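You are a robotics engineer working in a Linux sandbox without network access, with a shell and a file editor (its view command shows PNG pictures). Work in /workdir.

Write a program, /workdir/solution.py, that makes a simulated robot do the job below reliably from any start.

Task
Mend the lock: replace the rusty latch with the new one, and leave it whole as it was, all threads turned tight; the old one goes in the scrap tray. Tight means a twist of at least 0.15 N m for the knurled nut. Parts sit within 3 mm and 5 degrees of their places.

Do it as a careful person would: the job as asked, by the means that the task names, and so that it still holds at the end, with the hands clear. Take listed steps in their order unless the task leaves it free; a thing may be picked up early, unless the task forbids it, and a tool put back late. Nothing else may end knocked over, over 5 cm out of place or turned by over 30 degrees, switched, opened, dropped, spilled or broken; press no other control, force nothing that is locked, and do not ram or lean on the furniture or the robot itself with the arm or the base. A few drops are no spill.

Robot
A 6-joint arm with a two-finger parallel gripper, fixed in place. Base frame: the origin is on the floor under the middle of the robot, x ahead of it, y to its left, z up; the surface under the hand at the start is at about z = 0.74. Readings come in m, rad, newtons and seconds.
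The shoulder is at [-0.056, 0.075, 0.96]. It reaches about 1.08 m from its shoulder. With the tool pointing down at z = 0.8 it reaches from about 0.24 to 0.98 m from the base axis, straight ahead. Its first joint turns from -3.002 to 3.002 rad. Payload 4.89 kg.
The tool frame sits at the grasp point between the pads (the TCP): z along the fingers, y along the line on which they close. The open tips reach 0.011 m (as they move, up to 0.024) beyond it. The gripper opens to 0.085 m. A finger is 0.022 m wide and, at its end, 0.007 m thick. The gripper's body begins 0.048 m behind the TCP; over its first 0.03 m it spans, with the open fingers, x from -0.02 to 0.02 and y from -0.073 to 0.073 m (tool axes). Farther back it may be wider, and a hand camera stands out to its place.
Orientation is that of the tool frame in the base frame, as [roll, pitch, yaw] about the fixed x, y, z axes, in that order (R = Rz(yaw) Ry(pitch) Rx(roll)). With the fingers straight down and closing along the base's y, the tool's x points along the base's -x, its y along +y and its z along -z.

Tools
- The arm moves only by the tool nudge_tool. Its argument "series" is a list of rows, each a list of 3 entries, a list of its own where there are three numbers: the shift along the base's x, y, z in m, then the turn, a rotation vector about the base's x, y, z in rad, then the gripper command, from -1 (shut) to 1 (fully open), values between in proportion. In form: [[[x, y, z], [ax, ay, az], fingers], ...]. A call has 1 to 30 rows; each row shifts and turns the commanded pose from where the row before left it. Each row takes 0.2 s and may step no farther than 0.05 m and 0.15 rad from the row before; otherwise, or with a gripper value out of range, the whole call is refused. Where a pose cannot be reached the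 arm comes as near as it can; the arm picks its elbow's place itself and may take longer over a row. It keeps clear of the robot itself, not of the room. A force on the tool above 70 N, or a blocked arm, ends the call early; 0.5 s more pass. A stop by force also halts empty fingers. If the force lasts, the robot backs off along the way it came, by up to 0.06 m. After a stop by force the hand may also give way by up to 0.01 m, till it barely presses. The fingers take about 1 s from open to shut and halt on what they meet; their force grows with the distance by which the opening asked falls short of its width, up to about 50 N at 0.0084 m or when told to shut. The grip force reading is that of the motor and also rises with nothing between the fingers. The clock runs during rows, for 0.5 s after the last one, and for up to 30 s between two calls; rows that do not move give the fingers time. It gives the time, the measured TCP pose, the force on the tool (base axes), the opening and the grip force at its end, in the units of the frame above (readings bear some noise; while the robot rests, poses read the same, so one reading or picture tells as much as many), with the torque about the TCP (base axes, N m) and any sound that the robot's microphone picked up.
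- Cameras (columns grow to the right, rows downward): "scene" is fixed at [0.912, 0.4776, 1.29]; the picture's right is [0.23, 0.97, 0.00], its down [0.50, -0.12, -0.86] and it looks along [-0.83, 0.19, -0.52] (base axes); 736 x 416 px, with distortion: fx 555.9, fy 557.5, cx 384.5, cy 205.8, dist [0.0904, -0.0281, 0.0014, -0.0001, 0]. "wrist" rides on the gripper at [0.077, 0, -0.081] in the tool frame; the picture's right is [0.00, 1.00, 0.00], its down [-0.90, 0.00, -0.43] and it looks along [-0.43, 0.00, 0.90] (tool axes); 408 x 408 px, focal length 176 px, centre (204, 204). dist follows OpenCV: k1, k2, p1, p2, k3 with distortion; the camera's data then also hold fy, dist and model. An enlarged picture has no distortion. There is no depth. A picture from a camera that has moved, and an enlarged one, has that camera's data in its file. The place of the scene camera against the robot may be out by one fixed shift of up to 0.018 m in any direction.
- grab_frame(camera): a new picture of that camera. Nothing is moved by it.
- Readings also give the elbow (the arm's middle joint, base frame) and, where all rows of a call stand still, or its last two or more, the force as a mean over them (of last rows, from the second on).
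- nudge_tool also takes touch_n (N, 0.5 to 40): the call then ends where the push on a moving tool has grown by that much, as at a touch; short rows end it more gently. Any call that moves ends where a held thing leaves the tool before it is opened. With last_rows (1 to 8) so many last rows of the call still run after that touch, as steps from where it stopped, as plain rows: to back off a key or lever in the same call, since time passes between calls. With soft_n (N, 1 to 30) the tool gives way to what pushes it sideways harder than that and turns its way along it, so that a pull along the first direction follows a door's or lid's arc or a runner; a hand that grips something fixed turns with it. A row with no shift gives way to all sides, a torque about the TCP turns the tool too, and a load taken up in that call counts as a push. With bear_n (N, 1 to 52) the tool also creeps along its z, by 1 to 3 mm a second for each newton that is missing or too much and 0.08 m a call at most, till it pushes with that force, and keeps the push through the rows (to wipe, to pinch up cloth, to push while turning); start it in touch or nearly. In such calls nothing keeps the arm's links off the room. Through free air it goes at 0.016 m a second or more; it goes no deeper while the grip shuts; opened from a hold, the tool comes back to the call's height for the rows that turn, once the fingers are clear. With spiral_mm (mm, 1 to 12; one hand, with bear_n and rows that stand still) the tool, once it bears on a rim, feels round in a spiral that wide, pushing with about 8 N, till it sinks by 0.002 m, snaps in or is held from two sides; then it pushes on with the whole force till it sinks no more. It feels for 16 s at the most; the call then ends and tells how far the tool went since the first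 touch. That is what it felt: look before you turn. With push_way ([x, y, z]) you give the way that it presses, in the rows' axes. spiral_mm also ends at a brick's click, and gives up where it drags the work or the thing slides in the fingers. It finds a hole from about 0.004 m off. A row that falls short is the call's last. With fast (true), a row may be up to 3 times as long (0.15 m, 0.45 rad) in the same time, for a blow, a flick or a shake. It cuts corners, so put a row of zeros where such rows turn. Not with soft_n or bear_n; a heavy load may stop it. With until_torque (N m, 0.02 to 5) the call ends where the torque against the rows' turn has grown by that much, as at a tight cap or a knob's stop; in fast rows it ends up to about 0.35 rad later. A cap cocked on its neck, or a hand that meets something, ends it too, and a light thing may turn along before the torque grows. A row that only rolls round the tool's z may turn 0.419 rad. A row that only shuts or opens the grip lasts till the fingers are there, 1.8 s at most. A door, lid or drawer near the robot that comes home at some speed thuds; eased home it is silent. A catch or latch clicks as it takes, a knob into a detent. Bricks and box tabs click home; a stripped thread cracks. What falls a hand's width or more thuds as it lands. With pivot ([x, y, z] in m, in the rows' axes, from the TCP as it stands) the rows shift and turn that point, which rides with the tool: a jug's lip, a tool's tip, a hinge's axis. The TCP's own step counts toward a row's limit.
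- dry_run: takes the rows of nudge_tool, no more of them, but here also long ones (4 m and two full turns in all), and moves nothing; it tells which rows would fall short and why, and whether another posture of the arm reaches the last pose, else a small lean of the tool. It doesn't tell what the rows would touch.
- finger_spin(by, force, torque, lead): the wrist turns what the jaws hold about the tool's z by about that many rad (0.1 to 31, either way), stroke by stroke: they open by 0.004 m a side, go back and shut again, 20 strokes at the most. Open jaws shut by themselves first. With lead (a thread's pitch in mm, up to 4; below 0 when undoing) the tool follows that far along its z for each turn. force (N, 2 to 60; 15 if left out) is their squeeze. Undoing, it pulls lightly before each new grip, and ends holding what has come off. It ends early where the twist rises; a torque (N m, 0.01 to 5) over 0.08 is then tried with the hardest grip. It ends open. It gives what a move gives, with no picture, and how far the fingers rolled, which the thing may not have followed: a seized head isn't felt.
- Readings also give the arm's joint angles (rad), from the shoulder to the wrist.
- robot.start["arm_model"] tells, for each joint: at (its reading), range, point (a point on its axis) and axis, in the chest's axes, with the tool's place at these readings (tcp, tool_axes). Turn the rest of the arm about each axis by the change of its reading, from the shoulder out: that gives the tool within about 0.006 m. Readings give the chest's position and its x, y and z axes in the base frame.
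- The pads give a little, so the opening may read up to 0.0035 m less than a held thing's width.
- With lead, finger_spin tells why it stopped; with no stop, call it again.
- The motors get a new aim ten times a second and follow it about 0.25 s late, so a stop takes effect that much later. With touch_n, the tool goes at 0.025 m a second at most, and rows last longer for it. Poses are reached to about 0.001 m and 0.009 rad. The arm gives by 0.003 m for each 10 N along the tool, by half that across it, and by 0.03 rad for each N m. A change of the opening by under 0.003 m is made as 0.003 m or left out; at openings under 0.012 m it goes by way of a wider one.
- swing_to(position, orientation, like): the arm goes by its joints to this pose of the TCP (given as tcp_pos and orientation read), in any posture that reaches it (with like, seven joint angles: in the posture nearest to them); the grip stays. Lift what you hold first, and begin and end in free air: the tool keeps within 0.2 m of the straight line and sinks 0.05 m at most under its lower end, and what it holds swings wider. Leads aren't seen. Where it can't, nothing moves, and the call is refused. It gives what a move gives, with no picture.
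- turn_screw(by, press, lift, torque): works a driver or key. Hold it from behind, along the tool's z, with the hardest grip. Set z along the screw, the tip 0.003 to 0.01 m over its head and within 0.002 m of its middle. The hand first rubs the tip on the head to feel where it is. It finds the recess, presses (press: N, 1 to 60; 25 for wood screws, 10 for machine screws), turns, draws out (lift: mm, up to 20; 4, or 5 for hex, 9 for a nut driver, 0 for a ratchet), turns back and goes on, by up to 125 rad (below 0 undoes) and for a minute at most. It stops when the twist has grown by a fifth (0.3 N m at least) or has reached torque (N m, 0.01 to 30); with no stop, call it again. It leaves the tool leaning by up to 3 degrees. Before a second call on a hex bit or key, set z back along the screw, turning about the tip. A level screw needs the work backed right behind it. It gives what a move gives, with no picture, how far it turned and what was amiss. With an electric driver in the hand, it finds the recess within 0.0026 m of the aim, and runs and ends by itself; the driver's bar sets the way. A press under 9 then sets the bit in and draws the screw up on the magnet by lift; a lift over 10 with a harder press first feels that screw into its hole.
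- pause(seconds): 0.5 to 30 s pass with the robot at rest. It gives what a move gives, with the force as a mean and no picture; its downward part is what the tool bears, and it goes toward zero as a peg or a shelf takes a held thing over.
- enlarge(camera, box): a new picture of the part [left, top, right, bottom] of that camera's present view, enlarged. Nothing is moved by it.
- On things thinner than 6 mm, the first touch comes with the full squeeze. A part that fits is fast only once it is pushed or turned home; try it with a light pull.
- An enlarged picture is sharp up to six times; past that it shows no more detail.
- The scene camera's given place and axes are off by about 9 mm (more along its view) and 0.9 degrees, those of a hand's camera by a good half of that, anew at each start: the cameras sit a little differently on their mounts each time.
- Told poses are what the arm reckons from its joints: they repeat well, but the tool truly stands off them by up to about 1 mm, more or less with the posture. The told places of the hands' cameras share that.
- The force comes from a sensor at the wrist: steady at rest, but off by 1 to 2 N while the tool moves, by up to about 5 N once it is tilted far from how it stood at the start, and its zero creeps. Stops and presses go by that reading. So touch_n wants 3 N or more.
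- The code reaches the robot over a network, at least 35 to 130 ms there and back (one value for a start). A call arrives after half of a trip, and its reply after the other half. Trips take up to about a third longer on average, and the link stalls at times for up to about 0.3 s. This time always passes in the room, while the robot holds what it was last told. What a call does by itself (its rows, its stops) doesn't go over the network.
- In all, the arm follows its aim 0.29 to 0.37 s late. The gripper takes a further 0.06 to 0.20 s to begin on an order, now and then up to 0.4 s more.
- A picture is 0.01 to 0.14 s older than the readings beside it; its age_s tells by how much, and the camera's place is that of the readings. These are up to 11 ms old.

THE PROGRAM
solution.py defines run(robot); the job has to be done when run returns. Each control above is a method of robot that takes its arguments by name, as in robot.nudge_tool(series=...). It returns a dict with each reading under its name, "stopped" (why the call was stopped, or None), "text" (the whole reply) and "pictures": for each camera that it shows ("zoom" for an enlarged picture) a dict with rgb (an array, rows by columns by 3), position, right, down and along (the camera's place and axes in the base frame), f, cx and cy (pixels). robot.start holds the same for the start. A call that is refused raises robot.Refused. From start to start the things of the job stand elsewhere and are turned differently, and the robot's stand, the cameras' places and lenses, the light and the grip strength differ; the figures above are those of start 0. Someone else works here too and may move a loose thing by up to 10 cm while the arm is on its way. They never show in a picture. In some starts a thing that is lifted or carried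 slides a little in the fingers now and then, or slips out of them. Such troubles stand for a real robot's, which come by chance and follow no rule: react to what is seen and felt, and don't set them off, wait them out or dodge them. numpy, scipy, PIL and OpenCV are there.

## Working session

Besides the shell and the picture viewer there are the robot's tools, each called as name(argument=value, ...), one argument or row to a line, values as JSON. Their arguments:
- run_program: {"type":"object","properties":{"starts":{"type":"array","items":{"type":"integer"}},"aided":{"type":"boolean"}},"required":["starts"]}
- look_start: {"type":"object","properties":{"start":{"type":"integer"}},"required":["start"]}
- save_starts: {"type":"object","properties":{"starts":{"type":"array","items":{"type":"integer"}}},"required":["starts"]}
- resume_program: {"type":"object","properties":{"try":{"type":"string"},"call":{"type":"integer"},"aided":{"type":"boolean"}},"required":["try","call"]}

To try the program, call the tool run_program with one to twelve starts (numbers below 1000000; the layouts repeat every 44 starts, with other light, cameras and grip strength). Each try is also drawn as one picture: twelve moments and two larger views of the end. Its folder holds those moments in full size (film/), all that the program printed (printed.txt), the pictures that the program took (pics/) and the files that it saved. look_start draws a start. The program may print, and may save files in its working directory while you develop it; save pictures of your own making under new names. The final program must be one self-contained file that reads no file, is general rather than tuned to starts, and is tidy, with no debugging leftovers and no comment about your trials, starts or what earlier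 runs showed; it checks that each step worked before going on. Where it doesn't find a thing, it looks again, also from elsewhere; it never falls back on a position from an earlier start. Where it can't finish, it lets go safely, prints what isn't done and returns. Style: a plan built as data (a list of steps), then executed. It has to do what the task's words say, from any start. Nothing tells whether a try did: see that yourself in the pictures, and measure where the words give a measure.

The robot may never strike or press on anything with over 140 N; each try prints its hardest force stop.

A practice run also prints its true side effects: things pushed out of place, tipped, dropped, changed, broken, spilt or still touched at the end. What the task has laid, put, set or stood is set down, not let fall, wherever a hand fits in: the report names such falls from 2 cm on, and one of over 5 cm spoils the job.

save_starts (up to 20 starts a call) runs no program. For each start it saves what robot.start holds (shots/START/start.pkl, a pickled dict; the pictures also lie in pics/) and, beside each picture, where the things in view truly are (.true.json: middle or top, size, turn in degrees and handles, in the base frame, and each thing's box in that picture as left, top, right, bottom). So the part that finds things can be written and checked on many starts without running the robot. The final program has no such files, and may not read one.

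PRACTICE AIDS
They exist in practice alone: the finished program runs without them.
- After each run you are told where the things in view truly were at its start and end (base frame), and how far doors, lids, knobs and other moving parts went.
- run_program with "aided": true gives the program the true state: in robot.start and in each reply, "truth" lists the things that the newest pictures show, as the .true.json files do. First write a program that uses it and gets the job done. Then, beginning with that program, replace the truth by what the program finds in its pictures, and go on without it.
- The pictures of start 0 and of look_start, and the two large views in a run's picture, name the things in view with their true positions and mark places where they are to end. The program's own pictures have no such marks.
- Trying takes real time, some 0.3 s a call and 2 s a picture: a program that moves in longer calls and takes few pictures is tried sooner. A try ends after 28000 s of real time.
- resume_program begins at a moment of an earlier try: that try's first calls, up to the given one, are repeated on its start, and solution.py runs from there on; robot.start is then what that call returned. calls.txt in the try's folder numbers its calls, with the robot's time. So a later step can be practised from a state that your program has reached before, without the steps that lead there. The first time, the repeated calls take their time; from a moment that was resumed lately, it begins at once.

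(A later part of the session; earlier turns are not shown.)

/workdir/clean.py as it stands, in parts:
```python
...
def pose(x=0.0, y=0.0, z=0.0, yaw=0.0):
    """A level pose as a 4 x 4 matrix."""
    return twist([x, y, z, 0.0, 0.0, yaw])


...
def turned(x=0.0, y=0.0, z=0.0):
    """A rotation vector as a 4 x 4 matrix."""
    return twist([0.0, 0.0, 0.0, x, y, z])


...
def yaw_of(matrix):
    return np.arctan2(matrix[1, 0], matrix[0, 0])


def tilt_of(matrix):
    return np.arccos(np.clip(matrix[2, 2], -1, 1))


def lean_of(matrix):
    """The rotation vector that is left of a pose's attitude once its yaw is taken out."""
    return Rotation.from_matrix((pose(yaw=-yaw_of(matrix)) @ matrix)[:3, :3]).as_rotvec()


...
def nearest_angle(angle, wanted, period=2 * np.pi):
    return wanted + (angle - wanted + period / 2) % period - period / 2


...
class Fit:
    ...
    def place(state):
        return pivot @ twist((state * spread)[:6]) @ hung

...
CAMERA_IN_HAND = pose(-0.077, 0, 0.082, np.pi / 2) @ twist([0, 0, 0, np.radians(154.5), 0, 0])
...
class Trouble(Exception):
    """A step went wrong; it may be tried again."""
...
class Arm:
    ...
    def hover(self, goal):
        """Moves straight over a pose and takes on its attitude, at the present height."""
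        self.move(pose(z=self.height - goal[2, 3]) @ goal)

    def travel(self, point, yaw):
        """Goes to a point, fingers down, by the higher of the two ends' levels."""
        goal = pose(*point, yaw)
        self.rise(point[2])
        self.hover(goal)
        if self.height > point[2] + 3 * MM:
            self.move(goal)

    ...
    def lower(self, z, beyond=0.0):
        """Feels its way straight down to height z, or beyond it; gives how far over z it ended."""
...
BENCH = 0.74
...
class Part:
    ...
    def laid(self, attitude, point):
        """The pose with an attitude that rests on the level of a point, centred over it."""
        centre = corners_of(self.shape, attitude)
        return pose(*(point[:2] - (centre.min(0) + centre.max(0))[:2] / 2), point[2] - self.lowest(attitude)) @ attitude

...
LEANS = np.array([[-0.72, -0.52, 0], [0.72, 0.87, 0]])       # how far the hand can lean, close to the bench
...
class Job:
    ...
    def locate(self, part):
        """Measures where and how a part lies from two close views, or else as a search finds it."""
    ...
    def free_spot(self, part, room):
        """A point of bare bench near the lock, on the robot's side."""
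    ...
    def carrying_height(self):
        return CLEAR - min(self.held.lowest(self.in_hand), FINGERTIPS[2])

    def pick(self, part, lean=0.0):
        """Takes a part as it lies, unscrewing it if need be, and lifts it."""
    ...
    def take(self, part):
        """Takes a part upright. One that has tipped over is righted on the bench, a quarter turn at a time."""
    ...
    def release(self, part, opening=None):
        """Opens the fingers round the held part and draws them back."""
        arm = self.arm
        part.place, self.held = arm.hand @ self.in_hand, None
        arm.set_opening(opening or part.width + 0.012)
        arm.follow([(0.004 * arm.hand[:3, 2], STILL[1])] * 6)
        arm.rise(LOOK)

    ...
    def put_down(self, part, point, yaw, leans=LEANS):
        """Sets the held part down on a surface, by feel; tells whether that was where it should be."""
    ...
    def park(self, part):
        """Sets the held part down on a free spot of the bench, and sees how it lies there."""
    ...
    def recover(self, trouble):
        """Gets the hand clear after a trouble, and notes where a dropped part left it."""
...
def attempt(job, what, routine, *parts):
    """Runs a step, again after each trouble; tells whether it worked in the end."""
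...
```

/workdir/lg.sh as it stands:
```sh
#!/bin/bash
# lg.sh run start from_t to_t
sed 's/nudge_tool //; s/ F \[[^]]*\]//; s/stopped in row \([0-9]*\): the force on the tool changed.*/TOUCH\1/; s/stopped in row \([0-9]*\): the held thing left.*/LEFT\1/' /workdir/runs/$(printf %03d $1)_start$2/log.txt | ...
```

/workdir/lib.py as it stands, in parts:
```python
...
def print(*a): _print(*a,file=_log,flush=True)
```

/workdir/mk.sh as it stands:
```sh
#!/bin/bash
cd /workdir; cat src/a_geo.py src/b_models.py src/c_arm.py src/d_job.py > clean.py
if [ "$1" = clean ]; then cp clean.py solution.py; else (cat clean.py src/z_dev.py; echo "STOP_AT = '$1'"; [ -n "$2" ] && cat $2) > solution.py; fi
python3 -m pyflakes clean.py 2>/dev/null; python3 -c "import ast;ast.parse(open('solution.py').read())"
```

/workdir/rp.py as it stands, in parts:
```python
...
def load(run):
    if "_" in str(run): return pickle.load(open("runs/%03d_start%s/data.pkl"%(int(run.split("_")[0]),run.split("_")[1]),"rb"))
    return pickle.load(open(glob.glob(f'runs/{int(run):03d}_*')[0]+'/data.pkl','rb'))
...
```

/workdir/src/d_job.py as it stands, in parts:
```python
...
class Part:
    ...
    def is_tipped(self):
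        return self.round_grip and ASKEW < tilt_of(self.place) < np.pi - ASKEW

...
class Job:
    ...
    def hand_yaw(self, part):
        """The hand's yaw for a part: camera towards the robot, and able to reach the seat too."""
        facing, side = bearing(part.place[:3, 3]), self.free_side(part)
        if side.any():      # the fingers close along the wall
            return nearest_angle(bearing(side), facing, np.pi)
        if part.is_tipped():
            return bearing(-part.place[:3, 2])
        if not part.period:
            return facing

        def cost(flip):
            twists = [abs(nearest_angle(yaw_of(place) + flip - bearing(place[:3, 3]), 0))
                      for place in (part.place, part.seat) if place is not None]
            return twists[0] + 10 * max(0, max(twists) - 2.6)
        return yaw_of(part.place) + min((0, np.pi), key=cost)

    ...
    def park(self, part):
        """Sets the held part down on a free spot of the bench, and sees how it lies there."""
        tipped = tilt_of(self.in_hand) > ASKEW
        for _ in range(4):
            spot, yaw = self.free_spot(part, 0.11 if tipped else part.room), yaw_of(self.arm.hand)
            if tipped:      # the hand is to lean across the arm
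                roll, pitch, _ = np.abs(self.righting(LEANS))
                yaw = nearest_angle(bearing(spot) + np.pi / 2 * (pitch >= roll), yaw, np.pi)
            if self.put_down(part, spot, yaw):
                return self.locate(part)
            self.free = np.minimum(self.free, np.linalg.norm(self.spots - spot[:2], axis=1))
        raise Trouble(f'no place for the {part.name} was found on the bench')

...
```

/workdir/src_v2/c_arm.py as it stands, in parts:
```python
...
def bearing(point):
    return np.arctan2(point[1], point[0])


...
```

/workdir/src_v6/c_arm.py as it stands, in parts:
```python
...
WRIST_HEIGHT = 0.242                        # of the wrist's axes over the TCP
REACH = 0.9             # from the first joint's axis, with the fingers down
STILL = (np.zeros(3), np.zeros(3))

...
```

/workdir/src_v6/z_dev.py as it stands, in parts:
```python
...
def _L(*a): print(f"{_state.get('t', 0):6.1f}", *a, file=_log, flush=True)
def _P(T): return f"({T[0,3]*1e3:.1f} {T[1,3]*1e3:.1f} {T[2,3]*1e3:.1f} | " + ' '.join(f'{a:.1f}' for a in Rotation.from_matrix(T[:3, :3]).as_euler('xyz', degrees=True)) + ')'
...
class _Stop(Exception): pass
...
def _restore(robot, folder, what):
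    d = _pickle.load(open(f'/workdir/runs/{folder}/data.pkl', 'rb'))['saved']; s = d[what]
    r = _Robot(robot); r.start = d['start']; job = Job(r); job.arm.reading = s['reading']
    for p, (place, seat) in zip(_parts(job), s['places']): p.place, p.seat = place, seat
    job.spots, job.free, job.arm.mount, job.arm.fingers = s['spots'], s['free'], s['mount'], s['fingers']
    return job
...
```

```bash
cd /workdir && python3 - <<'E'
import pickle,glob,numpy as np
f=sorted(glob.glob('shots/*/start.pkl'))
for g in f[:3]:
    d=pickle.load(open(g,'rb')); m=d['arm_model']; print(g,{k:np.round(v,3).tolist() if not isinstance(v,str) else v for k,v in m.items() if k in('at','range')}, d['joint angles'])
E
cat drill_lib.py; cat d9.py; cat src/b_models.py | head -90
```

```text
shots/0/start.pkl {'at': [0.999, -0.145, 0.0, 1.958, 1.813, 1.57, 0.998], 'range': [[-2.967, 2.967], [-1.658, 1.955], [0.0, 0.0], [0.035, 2.862], [-1.152, 4.765], [-2.967, 2.967], [-3.054, 3.054]]} [0.998, -0.145, 0.0, 1.958, 1.813, 1.569, 0.998]
shots/1/start.pkl {'at': [1.546, -0.039, 0.0, 1.794, 1.757, 1.571, 1.546], 'range': [[-2.967, 2.967], [-1.658, 1.955], [0.0, 0.0], [0.035, 2.862], [-1.152, 4.765], [-2.967, 2.967], [-3.054, 3.054]]} [1.546, -0.038, 0.0, 1.794, 1.758, 1.571, 1.546]
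shots/10/start.pkl {'at': [0.247, 0.196, 0.0, 1.676, 1.873, 1.571, 0.248], 'range': [[-2.967, 2.967], [-1.658, 1.955], [0.0, 0.0], [0.035, 2.862], [-1.152, 4.765], [-2.967, 2.967], [-3.054, 3.054]]} [0.248, 0.197, 0.0, 1.676, 1.873, 1.571, 0.248]

def _drop(job, part, point, yaw=None, tilt=(0, 0)):
    arm = job.arm
    if not attempt(job, 'drill: take ' + part.name, job.pick, part): return False
    try:
        H = pose(*point[:2], job.carrying_height(), yaw_of(arm.hand) if yaw is None else yaw - yaw_of(job.in_hand))
        H[:2, 3] -= (H @ job.in_hand)[:2, 3] - point[:2]
        arm.travel(H[:3, 3], yaw_of(H))
        if any(tilt): arm.move(pose(z=.03) @ H @ turned(*tilt))
        arm.set_opening(part.width + 0.012)
    except Dropped: pass
    _L('DROP', part.name, np.round((point[:2] - job.lock.place[:2, 3]) * 1e3)); job.recover(Dropped('drill'))
    arm.look(); _L('  truth', [(t['name'], t['centre'], t['yaw'], t['tilt']) for t in _state['truth'] or [] if part.name.split()[0] in t['name'] and np.linalg.norm(t['centre'][:2] - point[:2]) < .12])
    return True
def _lay(job, nut, where, yaw, axis, level=BENCH):
    """sets the nut on its side with its axis along a heading; the fingers close along the hand's y"""
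    arm = job.arm
    job.locate(nut)
    for _ in range(5):
        if nut.is_tipped(): break
        job.pick(nut, LEANS[0, 1] if tilt_of(nut.place) > 2 else 0)
        if tilt_of(job.in_hand) > 1: job.park(nut)
        else:
            p = job.free_spot(nut, .11); arm.travel(np.r_[p[:2], job.carrying_height()], bearing(p) + np.pi / 2); arm.move(pose(z=-.03) @ arm.hand @ turned(y=.87)); arm.set_opening(.04); job.recover(Dropped('tip')); job.locate(nut)
    else: print('nut is not on its side'); raise _Stop()
    rel = nearest_angle(axis - yaw, 0); a = bearing(nut.place[:3, 2])
    hy = a - rel; flip = abs(nearest_angle(hy - bearing(nut.place[:3, 3]), 0)) > np.pi / 2
    rim = abs(np.cos(rel)) > .7; off = (9 if rim else 4) * MM
    mid = nut.middle(); g = pose(*(mid + off * heading(hy)), hy + np.pi * flip) @ pose(z=.024 - .0058)
    arm.set_opening(.04); arm.hover(g); arm.lower(g[2, 3] + .026); arm.align(g, .7 * MM); arm.lower(g[2, 3]); arm.set_opening(0)
    job.held, job.in_hand = nut, nut.gripped(np.linalg.inv(arm.hand) @ nut.place); arm.rise(job.carrying_height())
    ok = job.put_down(nut, np.r_[where, level], yaw + np.pi * flip, LEANS * 0)
    arm.look(); _L('LAID', ok, np.round((where - job.lock.place[:2, 3]) * 1e3), [(t['centre'], t['yaw'], t['tilt']) for t in _state['truth'] or [] if 'nut' in t['name'] and t['tilt'] > 20])
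def _free(job, nut):
    def out():
        job.pick(nut); 
        if not job.put_down(nut, job.free_spot(nut, .11), yaw_of(job.arm.hand), LEANS * 0): raise Trouble('put')
        job.locate(nut)
    return attempt(job, 'free', out)
def scenario(robot):
    job = _restore(robot, '053_start132', 'screw the second nut tight'); nut = job.nuts[1]; L = job.lock.place[:2, 3]
    job.arm.reading = robot.start; job.arm.fingers = -1.0; job.held = nut; job.in_hand = pose(0, 0, -0.026)
    job.recover(Dropped('drill')); nut.place = pose(.346, .611, .751, np.pi / 2) @ turned(x=np.pi / 2); nut.misses = 1
    _free(job, nut); S, W = -np.pi / 2, np.pi
    for off, yaw, axis, level in CASES(job):
        try: _lay(job, nut, L + np.array(off) * MM, yaw, axis, level)
        except Dropped as e: job.recover(e); _L('drill slip')
        print(off, _free(job, nut))
    attempt(job, 'screw', job.screw_on, nut); attempt(job, 'clear', job.withdraw)
def CASES(job):
    S, W, N, E = -np.pi / 2, np.pi, np.pi / 2, 0.
    T = job.tray.place; t = yaw_of(T) + np.pi / 2; t = t if heading(t) @ (job.lock.place - T)[:3, 3] > 0 else t + np.pi
    rel = lambda d: (T[:3, 3] + d * MM * heading(t) - job.lock.place[:3, 3])[:2] / MM
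    return [(rel(44 - 14), t + np.pi, t + np.pi / 2, BENCH + .004), ((107.5, -45), W, N, BENCH), ((111.5, -45), W, E, BENCH), ((-45, -52), S, N, .758), ((-81, 10), W, E, BENCH)]


COVER = (60.0, 43.0)                        # mm: half its length and width
TRAY = (80.0, 50.0)
STUDS = [(-47.1, -28.1), (44.1, -3.1)]      # from the middle of the cover
KNOB = (-6.0, -5.8)
PLATE = 3.0                                 # thickness of the cover
CASE_HEIGHT = 42.0                          # underside of the cover, over the bench
LATCH_SEAT = (20.9, 19.1, -20.7)


def nut_shape(x=0.0, y=0.0, z=0.0):
    """Knurled head, the collar under it, and the bore."""
    return [disc(x, y, 11.15, z + 3, z + 13, 'steel', 'rim'),
            disc(x, y, 6.8, z, z + 3, 'steel', 'rim'),
            disc(x, y, 2.6, z, z + 13, 'steel', 'hole')]


def cover_shape(low=0.0):
    x, y = COVER
    return [box(-x, x, -y, y, low, PLATE, 'dark'), disc(*KNOB, 12.9, PLATE, 23.2, 'brass')]


def lock_shape():
    return cover_shape(-22.5) + nut_shape(*STUDS[0], PLATE) + nut_shape(*STUDS[1], PLATE)


def latch_shape(tint):
    """Tail plate, shank, spring, collar and bevelled head, which points along x."""
    return [box(-55.2, -49.5, -10.8, 10.8, 0, 12.7, tint),
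            box(-49.5, 24, -4.9, 4.9, 0, 10.6, tint),
            box(-42, -13.5, -7.5, 7.5, 0, 14, tint, None),
            box(-13.5, -11.4, -7.9, 7.9, 0, 14.7, tint),
            Prism([(24, -10.9), (43.1, -10.9), (55.2, 8.1), (55.2, 10.9), (24, 10.9)], 0, 16.7, tint)]


def tray_shape():
    x, y = TRAY
    corners = np.array([(x, y - 6), (x - 6, y), (6 - x, y), (-x, y - 6)])
    return [Prism(np.vstack([corners, -corners]), 8, 22, 'red')]


def gripper_shape(opening):
    """Boxes round the pads, the fingers and the palm, in the frame of the hand."""
    half = opening / MM / 2 - 0.5
    tip = -np.interp(opening, [0.022, 0.04, 0.06, 0.085], [23.7, 22.3, 18.6, 10.8])
    shape = [box(-21, 21, -15, 15, 52, 70, 'dark', None)]
    for side in (-1, 1):
        shape += [box(-11, 11, side * half, side * (half + 9), tip, tip + 38, 'dark', None),
                  box(-9, 9, side * (half + 8), side * (half + 17), tip + 4, tip + 38, 'dark', None),
                  box(-21, 21, side * min(half, 9), side * 90, tip + 30, 70, 'dark', None)]
    return shape


# ---------------------------------------------------------------- pictures

BENCH_COLOUR = np.array([0.85, 1.14, 1.01])


def ramp(values, low, high):
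    return np.clip((values - low) / (high - low), 0, 1)


def sample(image, pixels):
    pixels = pixels.astype(np.float32)
    return cv2.remap(image, pixels[..., 0], pixels[..., 1], cv2.INTER_LINEAR, borderMode=cv2.BORDER_REPLICATE)


def colour_cast(rgb):
    """The camera's gain in each colour, judged by the green bench."""
    colours = rgb.reshape(-1, 3).astype(float) + 1
    red, green, blue = colours.T
    bench = colours[(green > 1.2 * red) & (green > 0.95 * blue) & (green > 70) & (green < 245)]
    if len(bench) < 500:
        return np.ones(3)
    return np.median(bench / bench.mean(1, keepdims=True), 0) / BENCH_COLOUR


class View:
    """A picture, the camera that took it, and how well each pixel matches the tints of the models."""

    def __init__(self, picture, cast, mount=np.zeros(6)):
        self.rgb = picture['rgb'].astype(np.float32)
        self.told = np.eye(4)
        self.told[:3] = np.array([picture[key] for key in ('right', 'down', 'along', 'position')]).T
        self.told[:3, :3] = Rotation.from_matrix(self.told[:3, :3]).as_matrix()
        self.camera = self.told @ twist(mount)
        self.focal = np.array([picture['f'], picture.get('fy', picture['f'])])
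        self.centre = np.array([picture['cx'], picture['cy']]) - 0.5
        self.distortion = picture.get('dist', [0, 0])[:2]
```

```bash
cd /workdir && python3 - <<'E'
import cv2,numpy as np
p='runs/057_start138/pics/'
names=['367_wrist','370_zoom','378_zoom','400_wrist','549_zoom','564_zoom']
ims=[]
for n in names:
    im=cv2.resize(cv2.imread(p+n+'.png'),(408,408)); cv2.putText(im,n,(5,18),0,.6,(255,0,255),2); ims.append(im)
cv2.imwrite('/tmp/a.png',np.vstack([np.hstack(ims[:3]),np.hstack(ims[3:])]))
E
```

```text
(no output)
```

View /tmp/a.png

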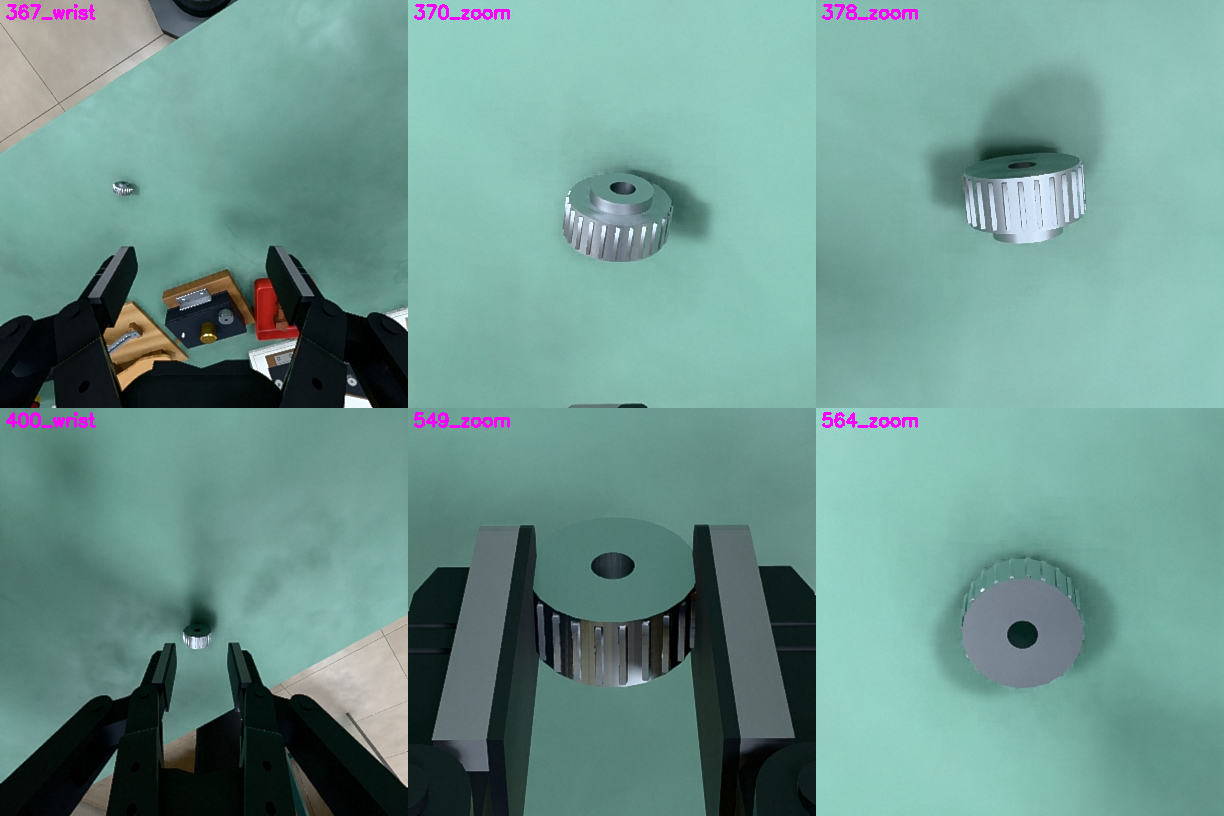

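```bash
cd /workdir && python3 - <<'E'
import glob,json,numpy as np
from clean import *
np.set_printoptions(precision=1,suppress=True,linewidth=170)
fs=sorted(glob.glob('runs/057_start141/pics/*.json'))
for f in fs:
    n=int(f.split('/')[-1][:3])
    if not 195<n<320: continue
    j=json.load(open(f))
    T=np.eye(4); T[:3,:3]=np.array([j['right'],j['down'],j['along']]).T; T[:3,3]=j['position']
    H=T@np.linalg.inv(CAMERA_IN_HAND)
    print(f.split('/')[-1][:-5], H[:3,3]*1e3, np.degrees(np.r_[lean_of(H)[:2],yaw_of(H)]))
E
```

```text
197_zoom [289.7 590.9 850.2] [  0.1  -0.1 113. ]
199_zoom [174.1 702.9 850. ] [ 0.1  0.5 30.4]
201_zoom [135.3 681.7 850.6] [ 0.4  0.1 30.4]
205_wrist [136.  681.4 791.1] [ 0.4  0.1 30.4]
211_zoom [481.2 668.5 836.7] [-0.4  0.1  0.1]
214_wrist [481.  668.1 810.6] [0.3 0.3 0.1]
217_wrist [481.  668.1 810.6] [0.3 0.3 0.1]
224_zoom [525.9 669.  849.8] [-0.  -0.   0.6]
226_zoom [480.9 668.6 849.7] [ 0.   0.1 -0.1]
229_zoom [526.  668.5 850.3] [ 0.   0.2 -0.1]
231_zoom [481.2 668.2 850.2] [ 0.   0.1 -0.1]
235_wrist [480.2 668.2 813.8] [-0.1 -0.1  0.4]
237_wrist [480.3 667.9 813.8] [-0.1 -0.1 -0.1]
244_zoom [480.5 668.4 836.8] [-0.5  0.2  0.4]
247_wrist [481.7 667.7 811.7] [ 0.5  0.8 -0.1]
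249_wrist [480.6 668.2 811.2] [0.5 0.8 0.4]
254_zoom [480.8 667.9 838.7] [0.2 0.4 0.4]
257_wrist [481.4 667.5 811.2] [-0.3  1.1  0. ]
259_wrist [480.6 667.9 811.2] [-0.3  1.1  0. ]
261_wrist [480.6 668.  811.5] [-0.3  1.1  0.5]
263_wrist [482.  668.1 811. ] [-0.3  1.1  0. ]
265_wrist [480.7 667.9 811.5] [-0.3  1.1  0. ]
272_zoom [526.1 668.5 849.8] [-0.4  0.1  0.3]
274_zoom [480.8 668.7 849.9] [ 0.1 -0.2  0.3]
277_zoom [585.3 470.6 849.9] [0.  0.1 0.3]
279_zoom [540.  470.1 849.9] [-0.   0.1  0.3]
283_wrist [540.4 470.4 796. ] [0.  0.2 0.3]
290_zoom [585.5 470.2 850. ] [-0.3  0.  -0. ]
292_zoom [540.4 470.6 850.1] [-0.2 -0.  -0. ]
296_wrist [568.5 495.8 889.7] [ 0.3  0.2 41.4]
297_zoom [568.6 495.7 889.8] [ 0.3  0.2 41.4]
299_zoom [539.2 469.7 889.7] [ 0.3  0.2 41.4]
302_zoom [540.2 446.2 849.9] [ 0.  -0.  -0.4]
304_zoom [495.6 447.6 849.9] [-0.4  0.1  0.1]
309_wrist [494.7 447.6 795.6] [ 0.  -0.1  0.1]
315_zoom [448.1 643.4 840.9] [-0.  -0.1  0.1]
318_wrist [448.9 642.7 822.4] [-0.  -0.1  0.1]
```

```bash
cd /workdir && python3 - <<'E'
import cv2,numpy as np
p='runs/057_start141/pics/'
names=['211_zoom','224_zoom','226_zoom','244_zoom','254_zoom','272_zoom','274_zoom','283_wrist','296_wrist']
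ims=[]
for n in names:
    im=cv2.resize(cv2.imread(p+n+'.png'),(440,440)); cv2.putText(im,n,(5,18),0,.6,(255,0,255),2); ims.append(im)
cv2.imwrite('/tmp/a.png',np.vstack([np.hstack(ims[i:i+3]) for i in (0,3,6)]))
E
```

```text
(no output)
```

View /tmp/a.png

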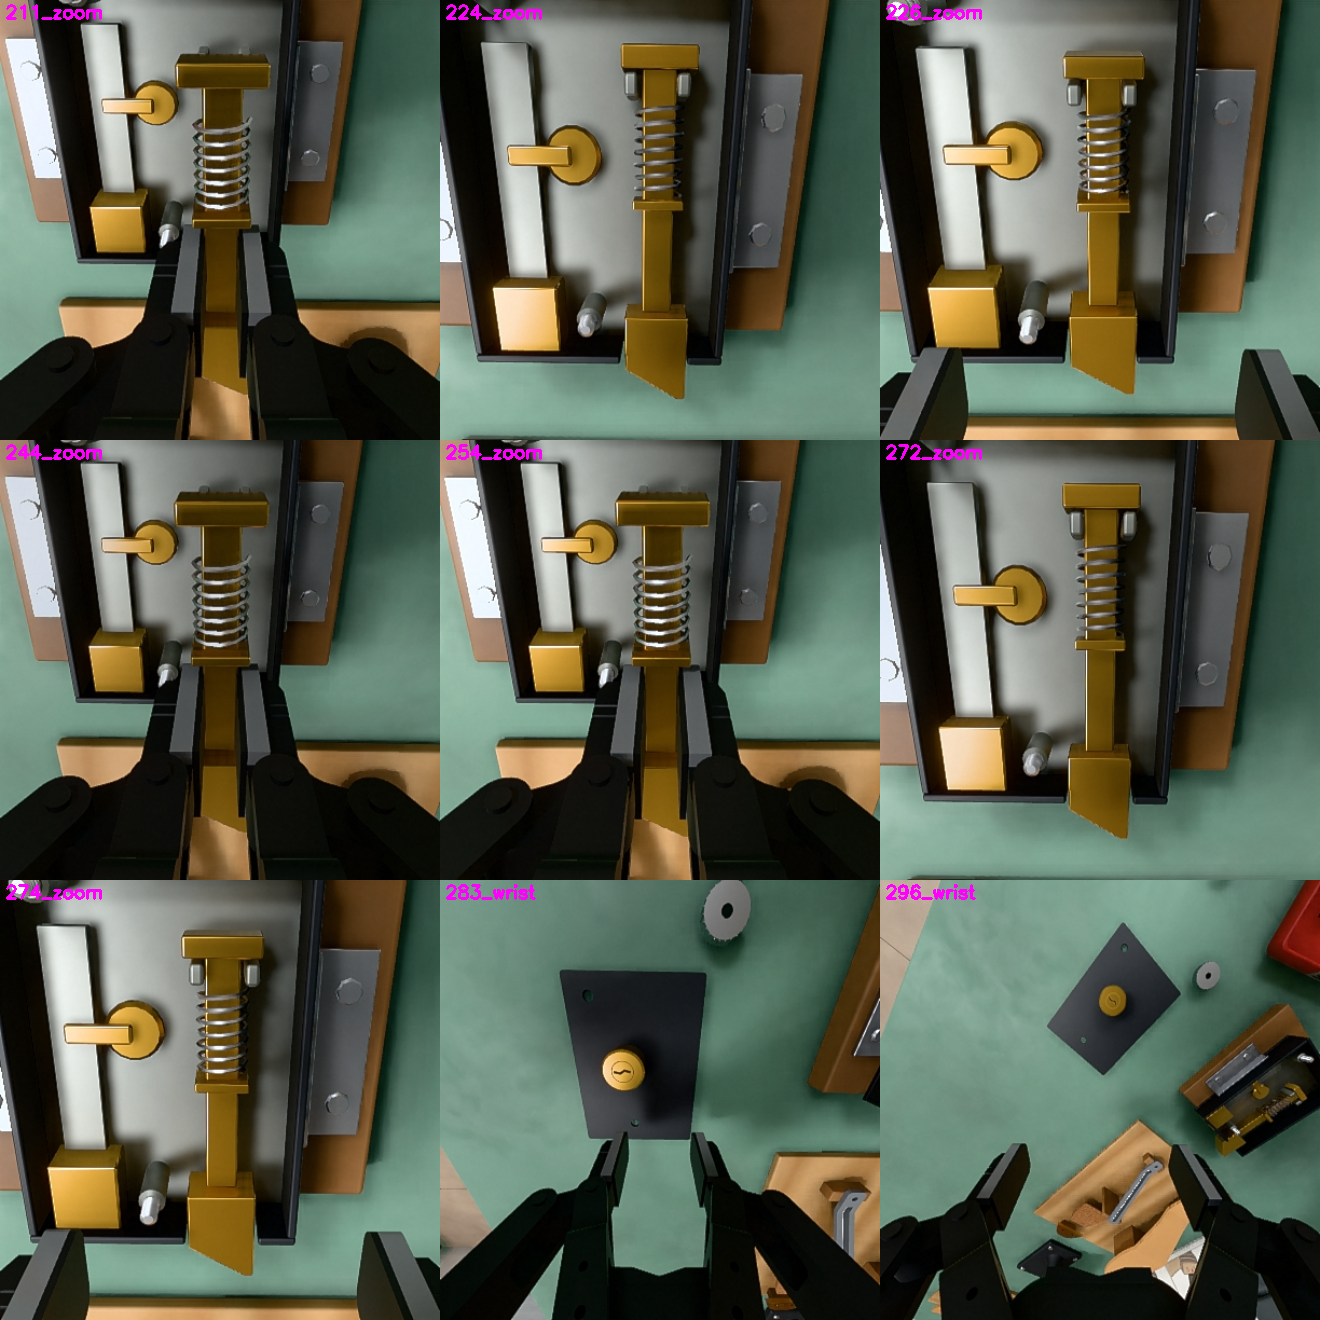

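```bash
cd /workdir && cp -r src src_v7 && python3 - <<'E'
p='src/d_job.py'; s=open(p).read()
def rep(a,b):
    global s
    assert s.count(a)==1,a
    s=s.replace(a,b)
rep("""        if part.is_tipped():
            return bearing(-part.place[:3, 2])
""","""        if part.is_tipped():        # its top towards the camera, if the wrist rolls that far
            yaw = bearing(-part.place[:3, 2])
            return yaw + np.pi * (abs(nearest_angle(yaw - facing, 0)) > WRIST_ROLL)
""")
rep("max(twists) - 2.6)","max(twists) - WRIST_ROLL)")
rep("""                yaw = nearest_angle(bearing(spot) + np.pi / 2 * (pitch >= roll), yaw, np.pi)
""","""                yaw = bearing(spot) if roll > pitch else nearest_angle(bearing(spot) + np.pi / 2, yaw, np.pi)
""")
open(p,'w').write(s)
p='src/c_arm.py'; s=open(p).read()
rep("""REACH = 0.9             # from the first joint's axis, with the fingers down
""","""WRIST_ROLL = 2.6                            # either way, keeping well clear of the last joint's stops
REACH = 0.9                                 # from the first joint's axis, with the fingers down
""")
open(p,'w').write(s)
E
awk 'length>120' src/[a-d]*.py; ./mk.sh; diff -r src_v7 src
```

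```text
diff -r src_v7/c_arm.py src/c_arm.py
8c8,9
< REACH = 0.9             # from the first joint's axis, with the fingers down
---
> WRIST_ROLL = 2.6                            # either way, keeping well clear of the last joint's stops
> REACH = 0.9                                 # from the first joint's axis, with the fingers down
diff -r src_v7/d_job.py src/d_job.py
275,276c275,277
<         if part.is_tipped():
<             return bearing(-part.place[:3, 2])
---
>         if part.is_tipped():        # its top towards the camera, if the wrist rolls that far
>             yaw = bearing(-part.place[:3, 2])
>             return yaw + np.pi * (abs(nearest_angle(yaw - facing, 0)) > WRIST_ROLL)
283c284
<             return twists[0] + 10 * max(0, max(twists) - 2.6)
---
>             return twists[0] + 10 * max(0, max(twists) - WRIST_ROLL)
407c408
<                 yaw = nearest_angle(bearing(spot) + np.pi / 2 * (pitch >= roll), yaw, np.pi)
---
>                 yaw = bearing(spot) if roll > pitch else nearest_angle(bearing(spot) + np.pi / 2, yaw, np.pi)
```

run_program(
  starts=[138],
)

```text
start 138: the program ran to its end; ended at 1184 s after 343 calls; force stops 0; side effects: none; picture: runs/058_start138/film.png
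truly, at the start (base frame, m): new latch middle [0.183, 0.596, 0.748], turned -147.0 degrees; lock cover middle [0.355, 0.75, 0.794], turned 0.0 degrees; knurled nut middle [0.308, 0.722, 0.791], turned 0.0 degrees; knurled nut middle [0.399, 0.747, 0.791], turned 0.0 degrees; rusty latch middle [0.376, 0.769, 0.769], turned 0.0 degrees; scrap tray top [0.225, 0.814, 0.744], turned -108.0 degrees
truly, at the end (base frame, m): new latch middle [0.375, 0.768, 0.769], turned 0.0 degrees; lock cover middle [0.355, 0.75, 0.794], turned 0.0 degrees; knurled nut middle [0.308, 0.722, 0.791], turned 14.0 degrees; knurled nut middle [0.399, 0.747, 0.791], turned 151.0 degrees; rusty latch middle [0.226, 0.814, 0.752], turned 72.0 degrees; scrap tray top [0.225, 0.814, 0.744], turned -108.0 degrees; shank middle [0.553, 0.74, 0.779], turned 0.0 degrees; scrap tray middle [0.225, 0.814, 0.751], turned -108.0 degrees; leather sole middle [0.605, 0.849, 0.779], turned 0.0 degrees; parts board middle [0.605, 0.79, 0.767], turned 0.0 degrees; cork filler middle [0.659, 0.741, 0.762], turned 0.0 degrees; toe plate middle [0.719, 0.741, 0.762], turned 0.0 degrees
The lock is mended and the rusty latch is in the scrap tray.
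```

```bash
cd /workdir; ./lg.sh 58 138 | grep -E "STEP|tighten"; cat > d10.py <<'E'

def _lay(job, nut, twist_deg):
    """sets the nut on its side on free bench, so that the hand would need that roll for it"""
    arm = job.arm
    job.locate(nut)
    for _ in range(5):
        if nut.is_tipped(): break
        job.pick(nut, LEANS[0, 1] if tilt_of(nut.place) > 2 else 0)
        if tilt_of(job.in_hand) > 1: job.park(nut)
        else:
            p = job.free_spot(nut, .11)
            arm.travel(np.r_[p[:2], job.carrying_height()], bearing(p) + np.pi / 2)
            G = nut.laid(pose(yaw=bearing(p) + np.pi / 2) @ turned(y=.87) @ job.in_hand, p) @ np.linalg.inv(job.in_hand)
            arm.hover(G); arm.lower(G[2, 3] + .002); job.release(nut); job.locate(nut)
    else: print('nut is not on its side'); raise _Stop()
    job.pick(nut)
    p = job.free_spot(nut, .11)
    want = bearing(p) + np.radians(twist_deg)                    # bearing of the nut's -z
    yaw = want - bearing(-job.in_hand[:3, 2])
    if abs(nearest_angle(yaw - bearing(p), 0)) > 2.7:            # take it the other way round first
        job.put_down(nut, p, bearing(p) + np.pi / 2, LEANS * 0); job.locate(nut)
        hy = job.hand_yaw; job.hand_yaw = lambda part: bearing(part.place[:3, 2]); job.pick(nut); del job.hand_yaw
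        yaw = want - bearing(-job.in_hand[:3, 2])
    job.put_down(nut, p, yaw, LEANS * 0); job.locate(nut)
    _L('LAID', twist_deg, np.degrees(nearest_angle(bearing(-nut.place[:3, 2]) - bearing(nut.place[:3, 3]), 0)), _P(nut.place))
def scenario(robot):
    job = _restore(robot, '058_start138', 'screw the second nut tight'); nut = job.nuts[1]
    for tw in (178, -165, 145, -145):
        try: _lay(job, nut, tw)
        except Trouble as e: job.recover(e); _L('drill trouble', e)
        def up(): job.take(nut); _L('UPRIGHT', tw, _P(job.in_hand)); job.park(nut)
        print(tw, attempt(job, 'right', up))
    attempt(job, 'screw', job.screw_on, nut); attempt(job, 'clear', job.withdraw)
E
./mk.sh '' d10.py
```

```text
0.0 STEP find the lock call 0 cpu 1
11.1 STEP calibrate the wrist camera call 7 cpu 4
39.8 STEP note where the studs stand call 24 cpu 6
48.5 STEP find the new latch and the scrap tray call 29 cpu 6
70.0 STEP unscrew the first nut and lay it aside call 46 cpu 8
297.2 STEP unscrew the second nut and lay it aside call 77 cpu 10
534.6 STEP lift the cover off call 109 cpu 12
574.9 STEP put the rusty latch in the scrap tray call 135 cpu 12
631.4 STEP fit the new latch call 177 cpu 15
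688.6 STEP put the cover back call 205 cpu 17
736.2 STEP screw the first nut tight call 243 cpu 18
943.2 tighten 0.32 [0.06, 0.15, 0.19, 0.13, 0.14, 0.06, -0.02, 0.06, 0.16, 0.21, 0.31] grip 39.3
957.5 STEP screw the second nut tight call 292 cpu 20
1164.7 tighten 0.31 [0.03, 0.2, 0.12, 0.09, 0.08, -0.09, 0.02, 0.14, 0.27, 0.24, 0.28, 0.32] grip 38.8
1178.8 STEP get the hand clear call 342 cpu 22
```

resume_program(
  try="runs/058_start138",
  call=292,
  aided=true,
)

```text
start 138: the program ran to its end; ended at 2231 s after 598 calls; force stops 0; side effects: none; picture: runs/059_start138/film.png
truly, at the start (base frame, m): new latch middle [0.183, 0.596, 0.748], turned -147.0 degrees; lock cover middle [0.355, 0.75, 0.794], turned 0.0 degrees; knurled nut middle [0.308, 0.722, 0.791], turned 0.0 degrees; knurled nut middle [0.399, 0.747, 0.791], turned 0.0 degrees; rusty latch middle [0.376, 0.769, 0.769], turned 0.0 degrees; scrap tray top [0.225, 0.814, 0.744], turned -108.0 degrees
truly, at the end (base frame, m): new latch middle [0.375, 0.768, 0.769], turned 0.0 degrees; lock cover middle [0.355, 0.75, 0.794], turned 0.0 degrees; knurled nut middle [0.308, 0.722, 0.791], turned 14.0 degrees; knurled nut middle [0.399, 0.747, 0.791], turned -26.0 degrees; rusty latch middle [0.226, 0.814, 0.752], turned 72.0 degrees; scrap tray top [0.225, 0.814, 0.744], turned -108.0 degrees; shank middle [0.553, 0.74, 0.779], turned 0.0 degrees; leather sole middle [0.605, 0.849, 0.779], turned 0.0 degrees; scrap tray middle [0.225, 0.814, 0.751], turned -108.0 degrees; parts board middle [0.605, 0.79, 0.767], turned 0.0 degrees; cork filler middle [0.659, 0.741, 0.762], turned 0.0 degrees; toe plate middle [0.719, 0.741, 0.762], turned 0.0 degrees
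178 True
-165 True
145 True
-145 True
Trouble while trying to screw: it left the fingers
```

```bash
cd /workdir; W=150 ./lg.sh 59 138 | grep -E "STEP|tighten|LAID|UPRIGHT|TROUBLE|drill|align|inspect" | cut -c1-150
```

```text
972.7 align 1 [-0.3, -0.2, 0.7] [-0.3, -0.2, 0.7]
1032.7 align 2 [1.1, 0.3, 4.8] [-0.1, 0.1, -1.0]
1091.7 align 1 [0.0, 0.2, 2.1] [0.0, 0.2, 2.1]
1151.7 align 2 [0.8, 0.8, 1.5] [0.3, -0.2, 1.5]
1164.4 TROUBLE it left the fingers
1170.3 drill trouble it left the fingers
1170.3 STEP right call 96 cpu 8
1200.0 align 2 [0.1, 0.7, -3.1] [0.3, -0.7, -3.2]
1213.6 fit#12 inspect nut [31] 0.82 (330.0 565.7 823.6 | 179.5 0.2 -88.7) hand (-0.1 -0.1 -12.2 | 179.5 0.3 -58.2) T[0.331, 0.566, 0.817] 29.0 180
1248.8 align 1 [0.3, -0.1, 1.7] [0.3, -0.1, 1.7]
1263.0 fit#15 inspect nut [37] 0.85 (312.5 574.9 827.7 | -153.8 -15.4 -93.0) hand (-0.6 -0.1 -17.2 | -153.5 -15.2 117.4) T[0.316, 0.574, 0.822] 32.0 1
1303.7 align 2 [0.5, 0.9, -3.0] [0.0, 0.1, -3.1]
1313.4 fit#18 inspect nut [44] 1.00 (311.4 576.3 822.3 | 91.2 -1.0 59.5) hand (8.3 -0.1 -17.9 | 91.1 -0.7 -89.9) T[0.318, 0.573, 0.822] 59.0 90
1356.1 align 1 [0.5, 0.5, -1.9] [0.5, 0.5, -1.9]
1364.4 UPRIGHT 178 (-0.4 0.0 -26.5 | -0.0 0.4 -0.1)
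1366.0 fit#21 inspect nut [50] 0.89 (298.6 625.3 811.2 | 0.0 0.2 60.3) hand (0.2 -0.0 -26.3 | 0.0 0.5 -0.1) T[0.299, 0.626, 0.818] 92.0 1
1397.2 align 1 [0.4, 0.3, -0.2] [0.4, 0.3, -0.2]
1455.4 align 1 [0.7, 0.1, -0.6] [0.7, 0.1, -0.6]
1513.9 align 1 [-0.2, -0.3, -2.9] [-0.2, -0.3, -2.9]
1574.3 align 2 [-0.0, 0.8, 2.1] [0.2, -0.5, 2.3]
1584.5 TROUBLE it left the fingers
1589.8 drill trouble it left the fingers
1589.8 STEP right call 304 cpu 22
1614.8 align 1 [0.4, 0.4, 2.0] [0.4, 0.4, 2.0]
1623.2 UPRIGHT -165 (-0.4 -0.0 -26.3 | -1.0 0.6 -56.6)
1625.0 fit#35 inspect nut [82] 0.74 (310.0 624.4 812.1 | -0.6 0.7 0.0) hand (-0.5 0.2 -25.2 | -0.8 0.6 -56.6) T[0.311, 0.626, 0.817] 78.0 0
1657.4 align 2 [0.8, 0.5, -5.0] [0.3, -0.5, 3.4]
1715.2 align 1 [-0.3, 0.6, 3.8] [-0.3, 0.6, 3.8]
1786.3 align 1 [0.0, 0.1, 3.3] [0.0, 0.1, 3.3]
1795.2 TROUBLE it left the fingers
1800.5 drill trouble it left the fingers
1800.5 STEP right call 423 cpu 30
1826.9 align 2 [0.8, 0.1, -7.3] [-0.1, 0.3, 1.6]
1835.5 UPRIGHT 145 (-0.3 0.0 -25.9 | -0.9 0.6 -58.2)
1837.3 fit#50 inspect nut [115] 0.80 (305.2 625.3 812.5 | -0.2 0.4 0.0) hand (-0.1 0.2 -24.7 | -0.5 0.3 -58.2) T[0.306, 0.627, 0.818] -154.0 1
1869.8 align 2 [0.6, 0.8, 3.4] [0.1, 0.0, 3.2]
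1928.6 align 1 [0.2, 0.0, -3.8] [0.2, 0.0, -3.8]
1937.0 TROUBLE it left the fingers
1942.4 drill trouble it left the fingers
1942.4 STEP right call 507 cpu 36
1954.6 align 1 [0.6, 0.2, -3.3] [0.6, 0.2, -3.3]
1963.2 UPRIGHT -145 (-0.3 -0.0 -25.8 | 0.2 0.5 17.7)
1965.0 fit#57 inspect nut [132] 0.82 (297.7 625.0 811.8 | 0.5 0.7 76.9) hand (0.1 0.0 -24.9 | 0.2 0.5 17.7) T[0.299, 0.626, 0.818] -49.0 0
1981.5 STEP screw call 532 cpu 37
1993.5 align 2 [0.6, -0.2, 7.4] [0.1, 0.5, -1.6]
1999.9 TROUBLE it left the fingers
2020.0 align 2 [1.1, 0.2, -1.4] [-0.6, -0.3, -1.2]
2030.8 fit#61 inspect nut [143] 1.00 (398.7 745.6 811.7 | 0.1 0.6 74.1) hand (-0.1 -0.1 -25.7 | 0.2 0.6 12.3) T[0.399, 0.746, 0.819] -46.0 0
2035.9 align 2 [0.7, -0.1, 2.4] [-0.3, 0.3, 2.2]
2211.3 tighten 0.31 [0.0, 0.19, 0.14, 0.12, 0.09, 0.03, -0.01, 0.15, 0.28, 0.25, 0.25, 0.31] grip 38.8
2225.6 STEP clear call 597 cpu 39
```

```bash
cd /workdir && grep -n pause runs/057_start138/calls.txt; sed -n 322,336p runs/057_start138/calls.txt | tr '\n' ';'; cat > d11.py <<'E'

def _turn_to(job, nut, twist_deg):
    """moves the nut, lying on its side, to free bench so that the hand would need that roll for it"""
    for _ in range(3):
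        p = job.free_spot(nut, .11); want = bearing(p) + np.radians(twist_deg)
        job.pick(nut)
        yaw = want - bearing(-job.in_hand[:3, 2]); tw = nearest_angle(yaw - bearing(p), 0)
        job.put_down(nut, p, bearing(p) + np.clip(tw, -2.75, 2.75), LEANS * 0); job.locate(nut)
        got = np.degrees(nearest_angle(bearing(-nut.place[:3, 2]) - bearing(nut.place[:3, 3]), 0))
        _L('LAID', twist_deg, got, _P(nut.place))
        if abs(tw) < 2.75: return
def scenario(robot):
    job = _restore(robot, '058_start138', 'screw the second nut tight'); nut = job.nuts[1]
    job.arm.reading = robot.start; job.arm.fingers = -1.0
    nut.place = pose(.2395, .496, BENCH); job.recover(Trouble('drill'))
    job.locate(nut); _L('LIES', np.degrees(nearest_angle(bearing(-nut.place[:3, 2]) - bearing(nut.place[:3, 3]), 0)), _P(nut.place))
    for tw in TWISTS:
        attempt(job, 'turn', _turn_to, job, nut, tw)
    attempt(job, 'screw', job.screw_on, nut); attempt(job, 'clear', job.withdraw)
TWISTS = ()
E
./mk.sh '' d11.py
```

```text
226:226 718.5 s pause
289:289 951.8 s pause
323:323 1004.4 s pause
551:551 1426.6 s pause
322 1001.9 s nudge_tool;323 1004.4 s pause;324 1005.8 s nudge_tool;325 1007.3 s nudge_tool;326 1009.2 s nudge_tool;327 1010.5 s nudge_tool;328 1010.6 s enlarge;329 1012.0 s nudge_tool;330 1012.1 s enlarge;331 1014.2 s nudge_tool;332 1016.3 s nudge_tool;333 1017.6 s nudge_tool;334 1017.7 s grab_frame;335 1017.9 s enlarge;336 1019.8 s nudge_tool;
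```

resume_program(
  try="runs/057_start138",
  call=325,
)

```text
start 138: the program ran to its end; ended at 1332 s after 114 calls; force stops 0; side effects: none; picture: runs/060_start138/film.png
truly, at the start (base frame, m): new latch middle [0.183, 0.596, 0.748], turned -147.0 degrees; lock cover middle [0.355, 0.75, 0.794], turned 0.0 degrees; knurled nut middle [0.308, 0.722, 0.791], turned 0.0 degrees; knurled nut middle [0.399, 0.747, 0.791], turned 0.0 degrees; rusty latch middle [0.376, 0.769, 0.769], turned 0.0 degrees; scrap tray top [0.225, 0.814, 0.744], turned -108.0 degrees
truly, at the end (base frame, m): new latch middle [0.377, 0.769, 0.769], turned 0.0 degrees; lock cover middle [0.356, 0.75, 0.794], turned 0.0 degrees; knurled nut middle [0.308, 0.722, 0.791], turned 22.0 degrees; knurled nut middle [0.399, 0.747, 0.791], turned 150.0 degrees; rusty latch middle [0.227, 0.814, 0.752], turned 72.0 degrees; scrap tray top [0.225, 0.814, 0.744], turned -108.0 degrees; shank middle [0.553, 0.74, 0.779], turned 0.0 degrees; leather sole middle [0.605, 0.849, 0.779], turned 0.0 degrees; scrap tray middle [0.225, 0.814, 0.751], turned -108.0 degrees; parts board middle [0.605, 0.79, 0.767], turned 0.0 degrees; cork filler middle [0.659, 0.741, 0.762], turned 0.0 degrees; toe plate middle [0.719, 0.741, 0.762], turned 0.0 degrees
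```

```bash
cd /workdir; W=150 ./lg.sh 60 138 | grep -E "STEP|tighten|LAID|LIES|TROUBLE|drill|align|inspect|locate" | cut -c1-150
```

```text
0.0 TROUBLE drill
1013.3 fit#0 locate nut [0, 1] 0.00 (240.0 497.2 739.0 | -0.1 0.1 0.0) 
1036.0 fit#9 locate nut [12, 13] 0.81 (340.4 472.7 751.2 | 90.0 -0.4 135.6) 
1036.0 LIES 171.38357413693186 (340.4 472.7 751.2 | 90.0 -0.4 135.6)
1036.0 STEP screw call 27 cpu 7
1039.5 fit#10 locate nut [14, 15] 0.85 (340.4 472.8 750.6 | 89.6 0.5 135.9) 
1047.5 align 1 [0.3, 0.4, 2.9] [0.3, 0.4, 2.9]
1060.9 fit#11 inspect nut [17] 0.80 (300.0 553.0 822.2 | 90.0 1.0 59.6) hand (-7.6 -0.1 -18.7 | 89.9 0.5 89.8) 
1089.1 fit#12 locate nut [18, 19] 0.13 (315.7 543.5 742.8 | -0.5 0.3 59.6) 
1105.2 fit#15 locate nut [23, 24] 1.00 (303.9 551.5 740.1 | -0.8 0.9 0.0) 
1108.7 fit#16 locate nut [25, 26] 1.00 (304.0 551.6 740.1 | -1.0 0.4 0.0) 
1116.7 align 1 [0.1, 0.4, -1.5] [0.1, 0.4, -1.5]
1127.8 fit#17 inspect nut [28] 0.97 (398.4 746.1 811.8 | -0.6 0.2 1.5) hand (-0.0 -0.0 -25.6 | -0.7 0.4 -60.7) 
1131.7 align 1 [0.3, 0.3, 2.0] [0.3, 0.3, 2.0]
1310.7 tighten 0.28 [0.02, 0.17, 0.14, 0.07, 0.07, -0.04, 0.04, 0.2, 0.21, 0.28, 0.25, 0.28, 0.24, 0.22, 0.2, 0.21] grip 38.9
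1326.1 fit#18 locate nut [30, 31] 0.91 (398.4 746.1 784.8 | 0.1 -0.8 -143.4) 
1326.1 STEP clear call 113 cpu 12
```

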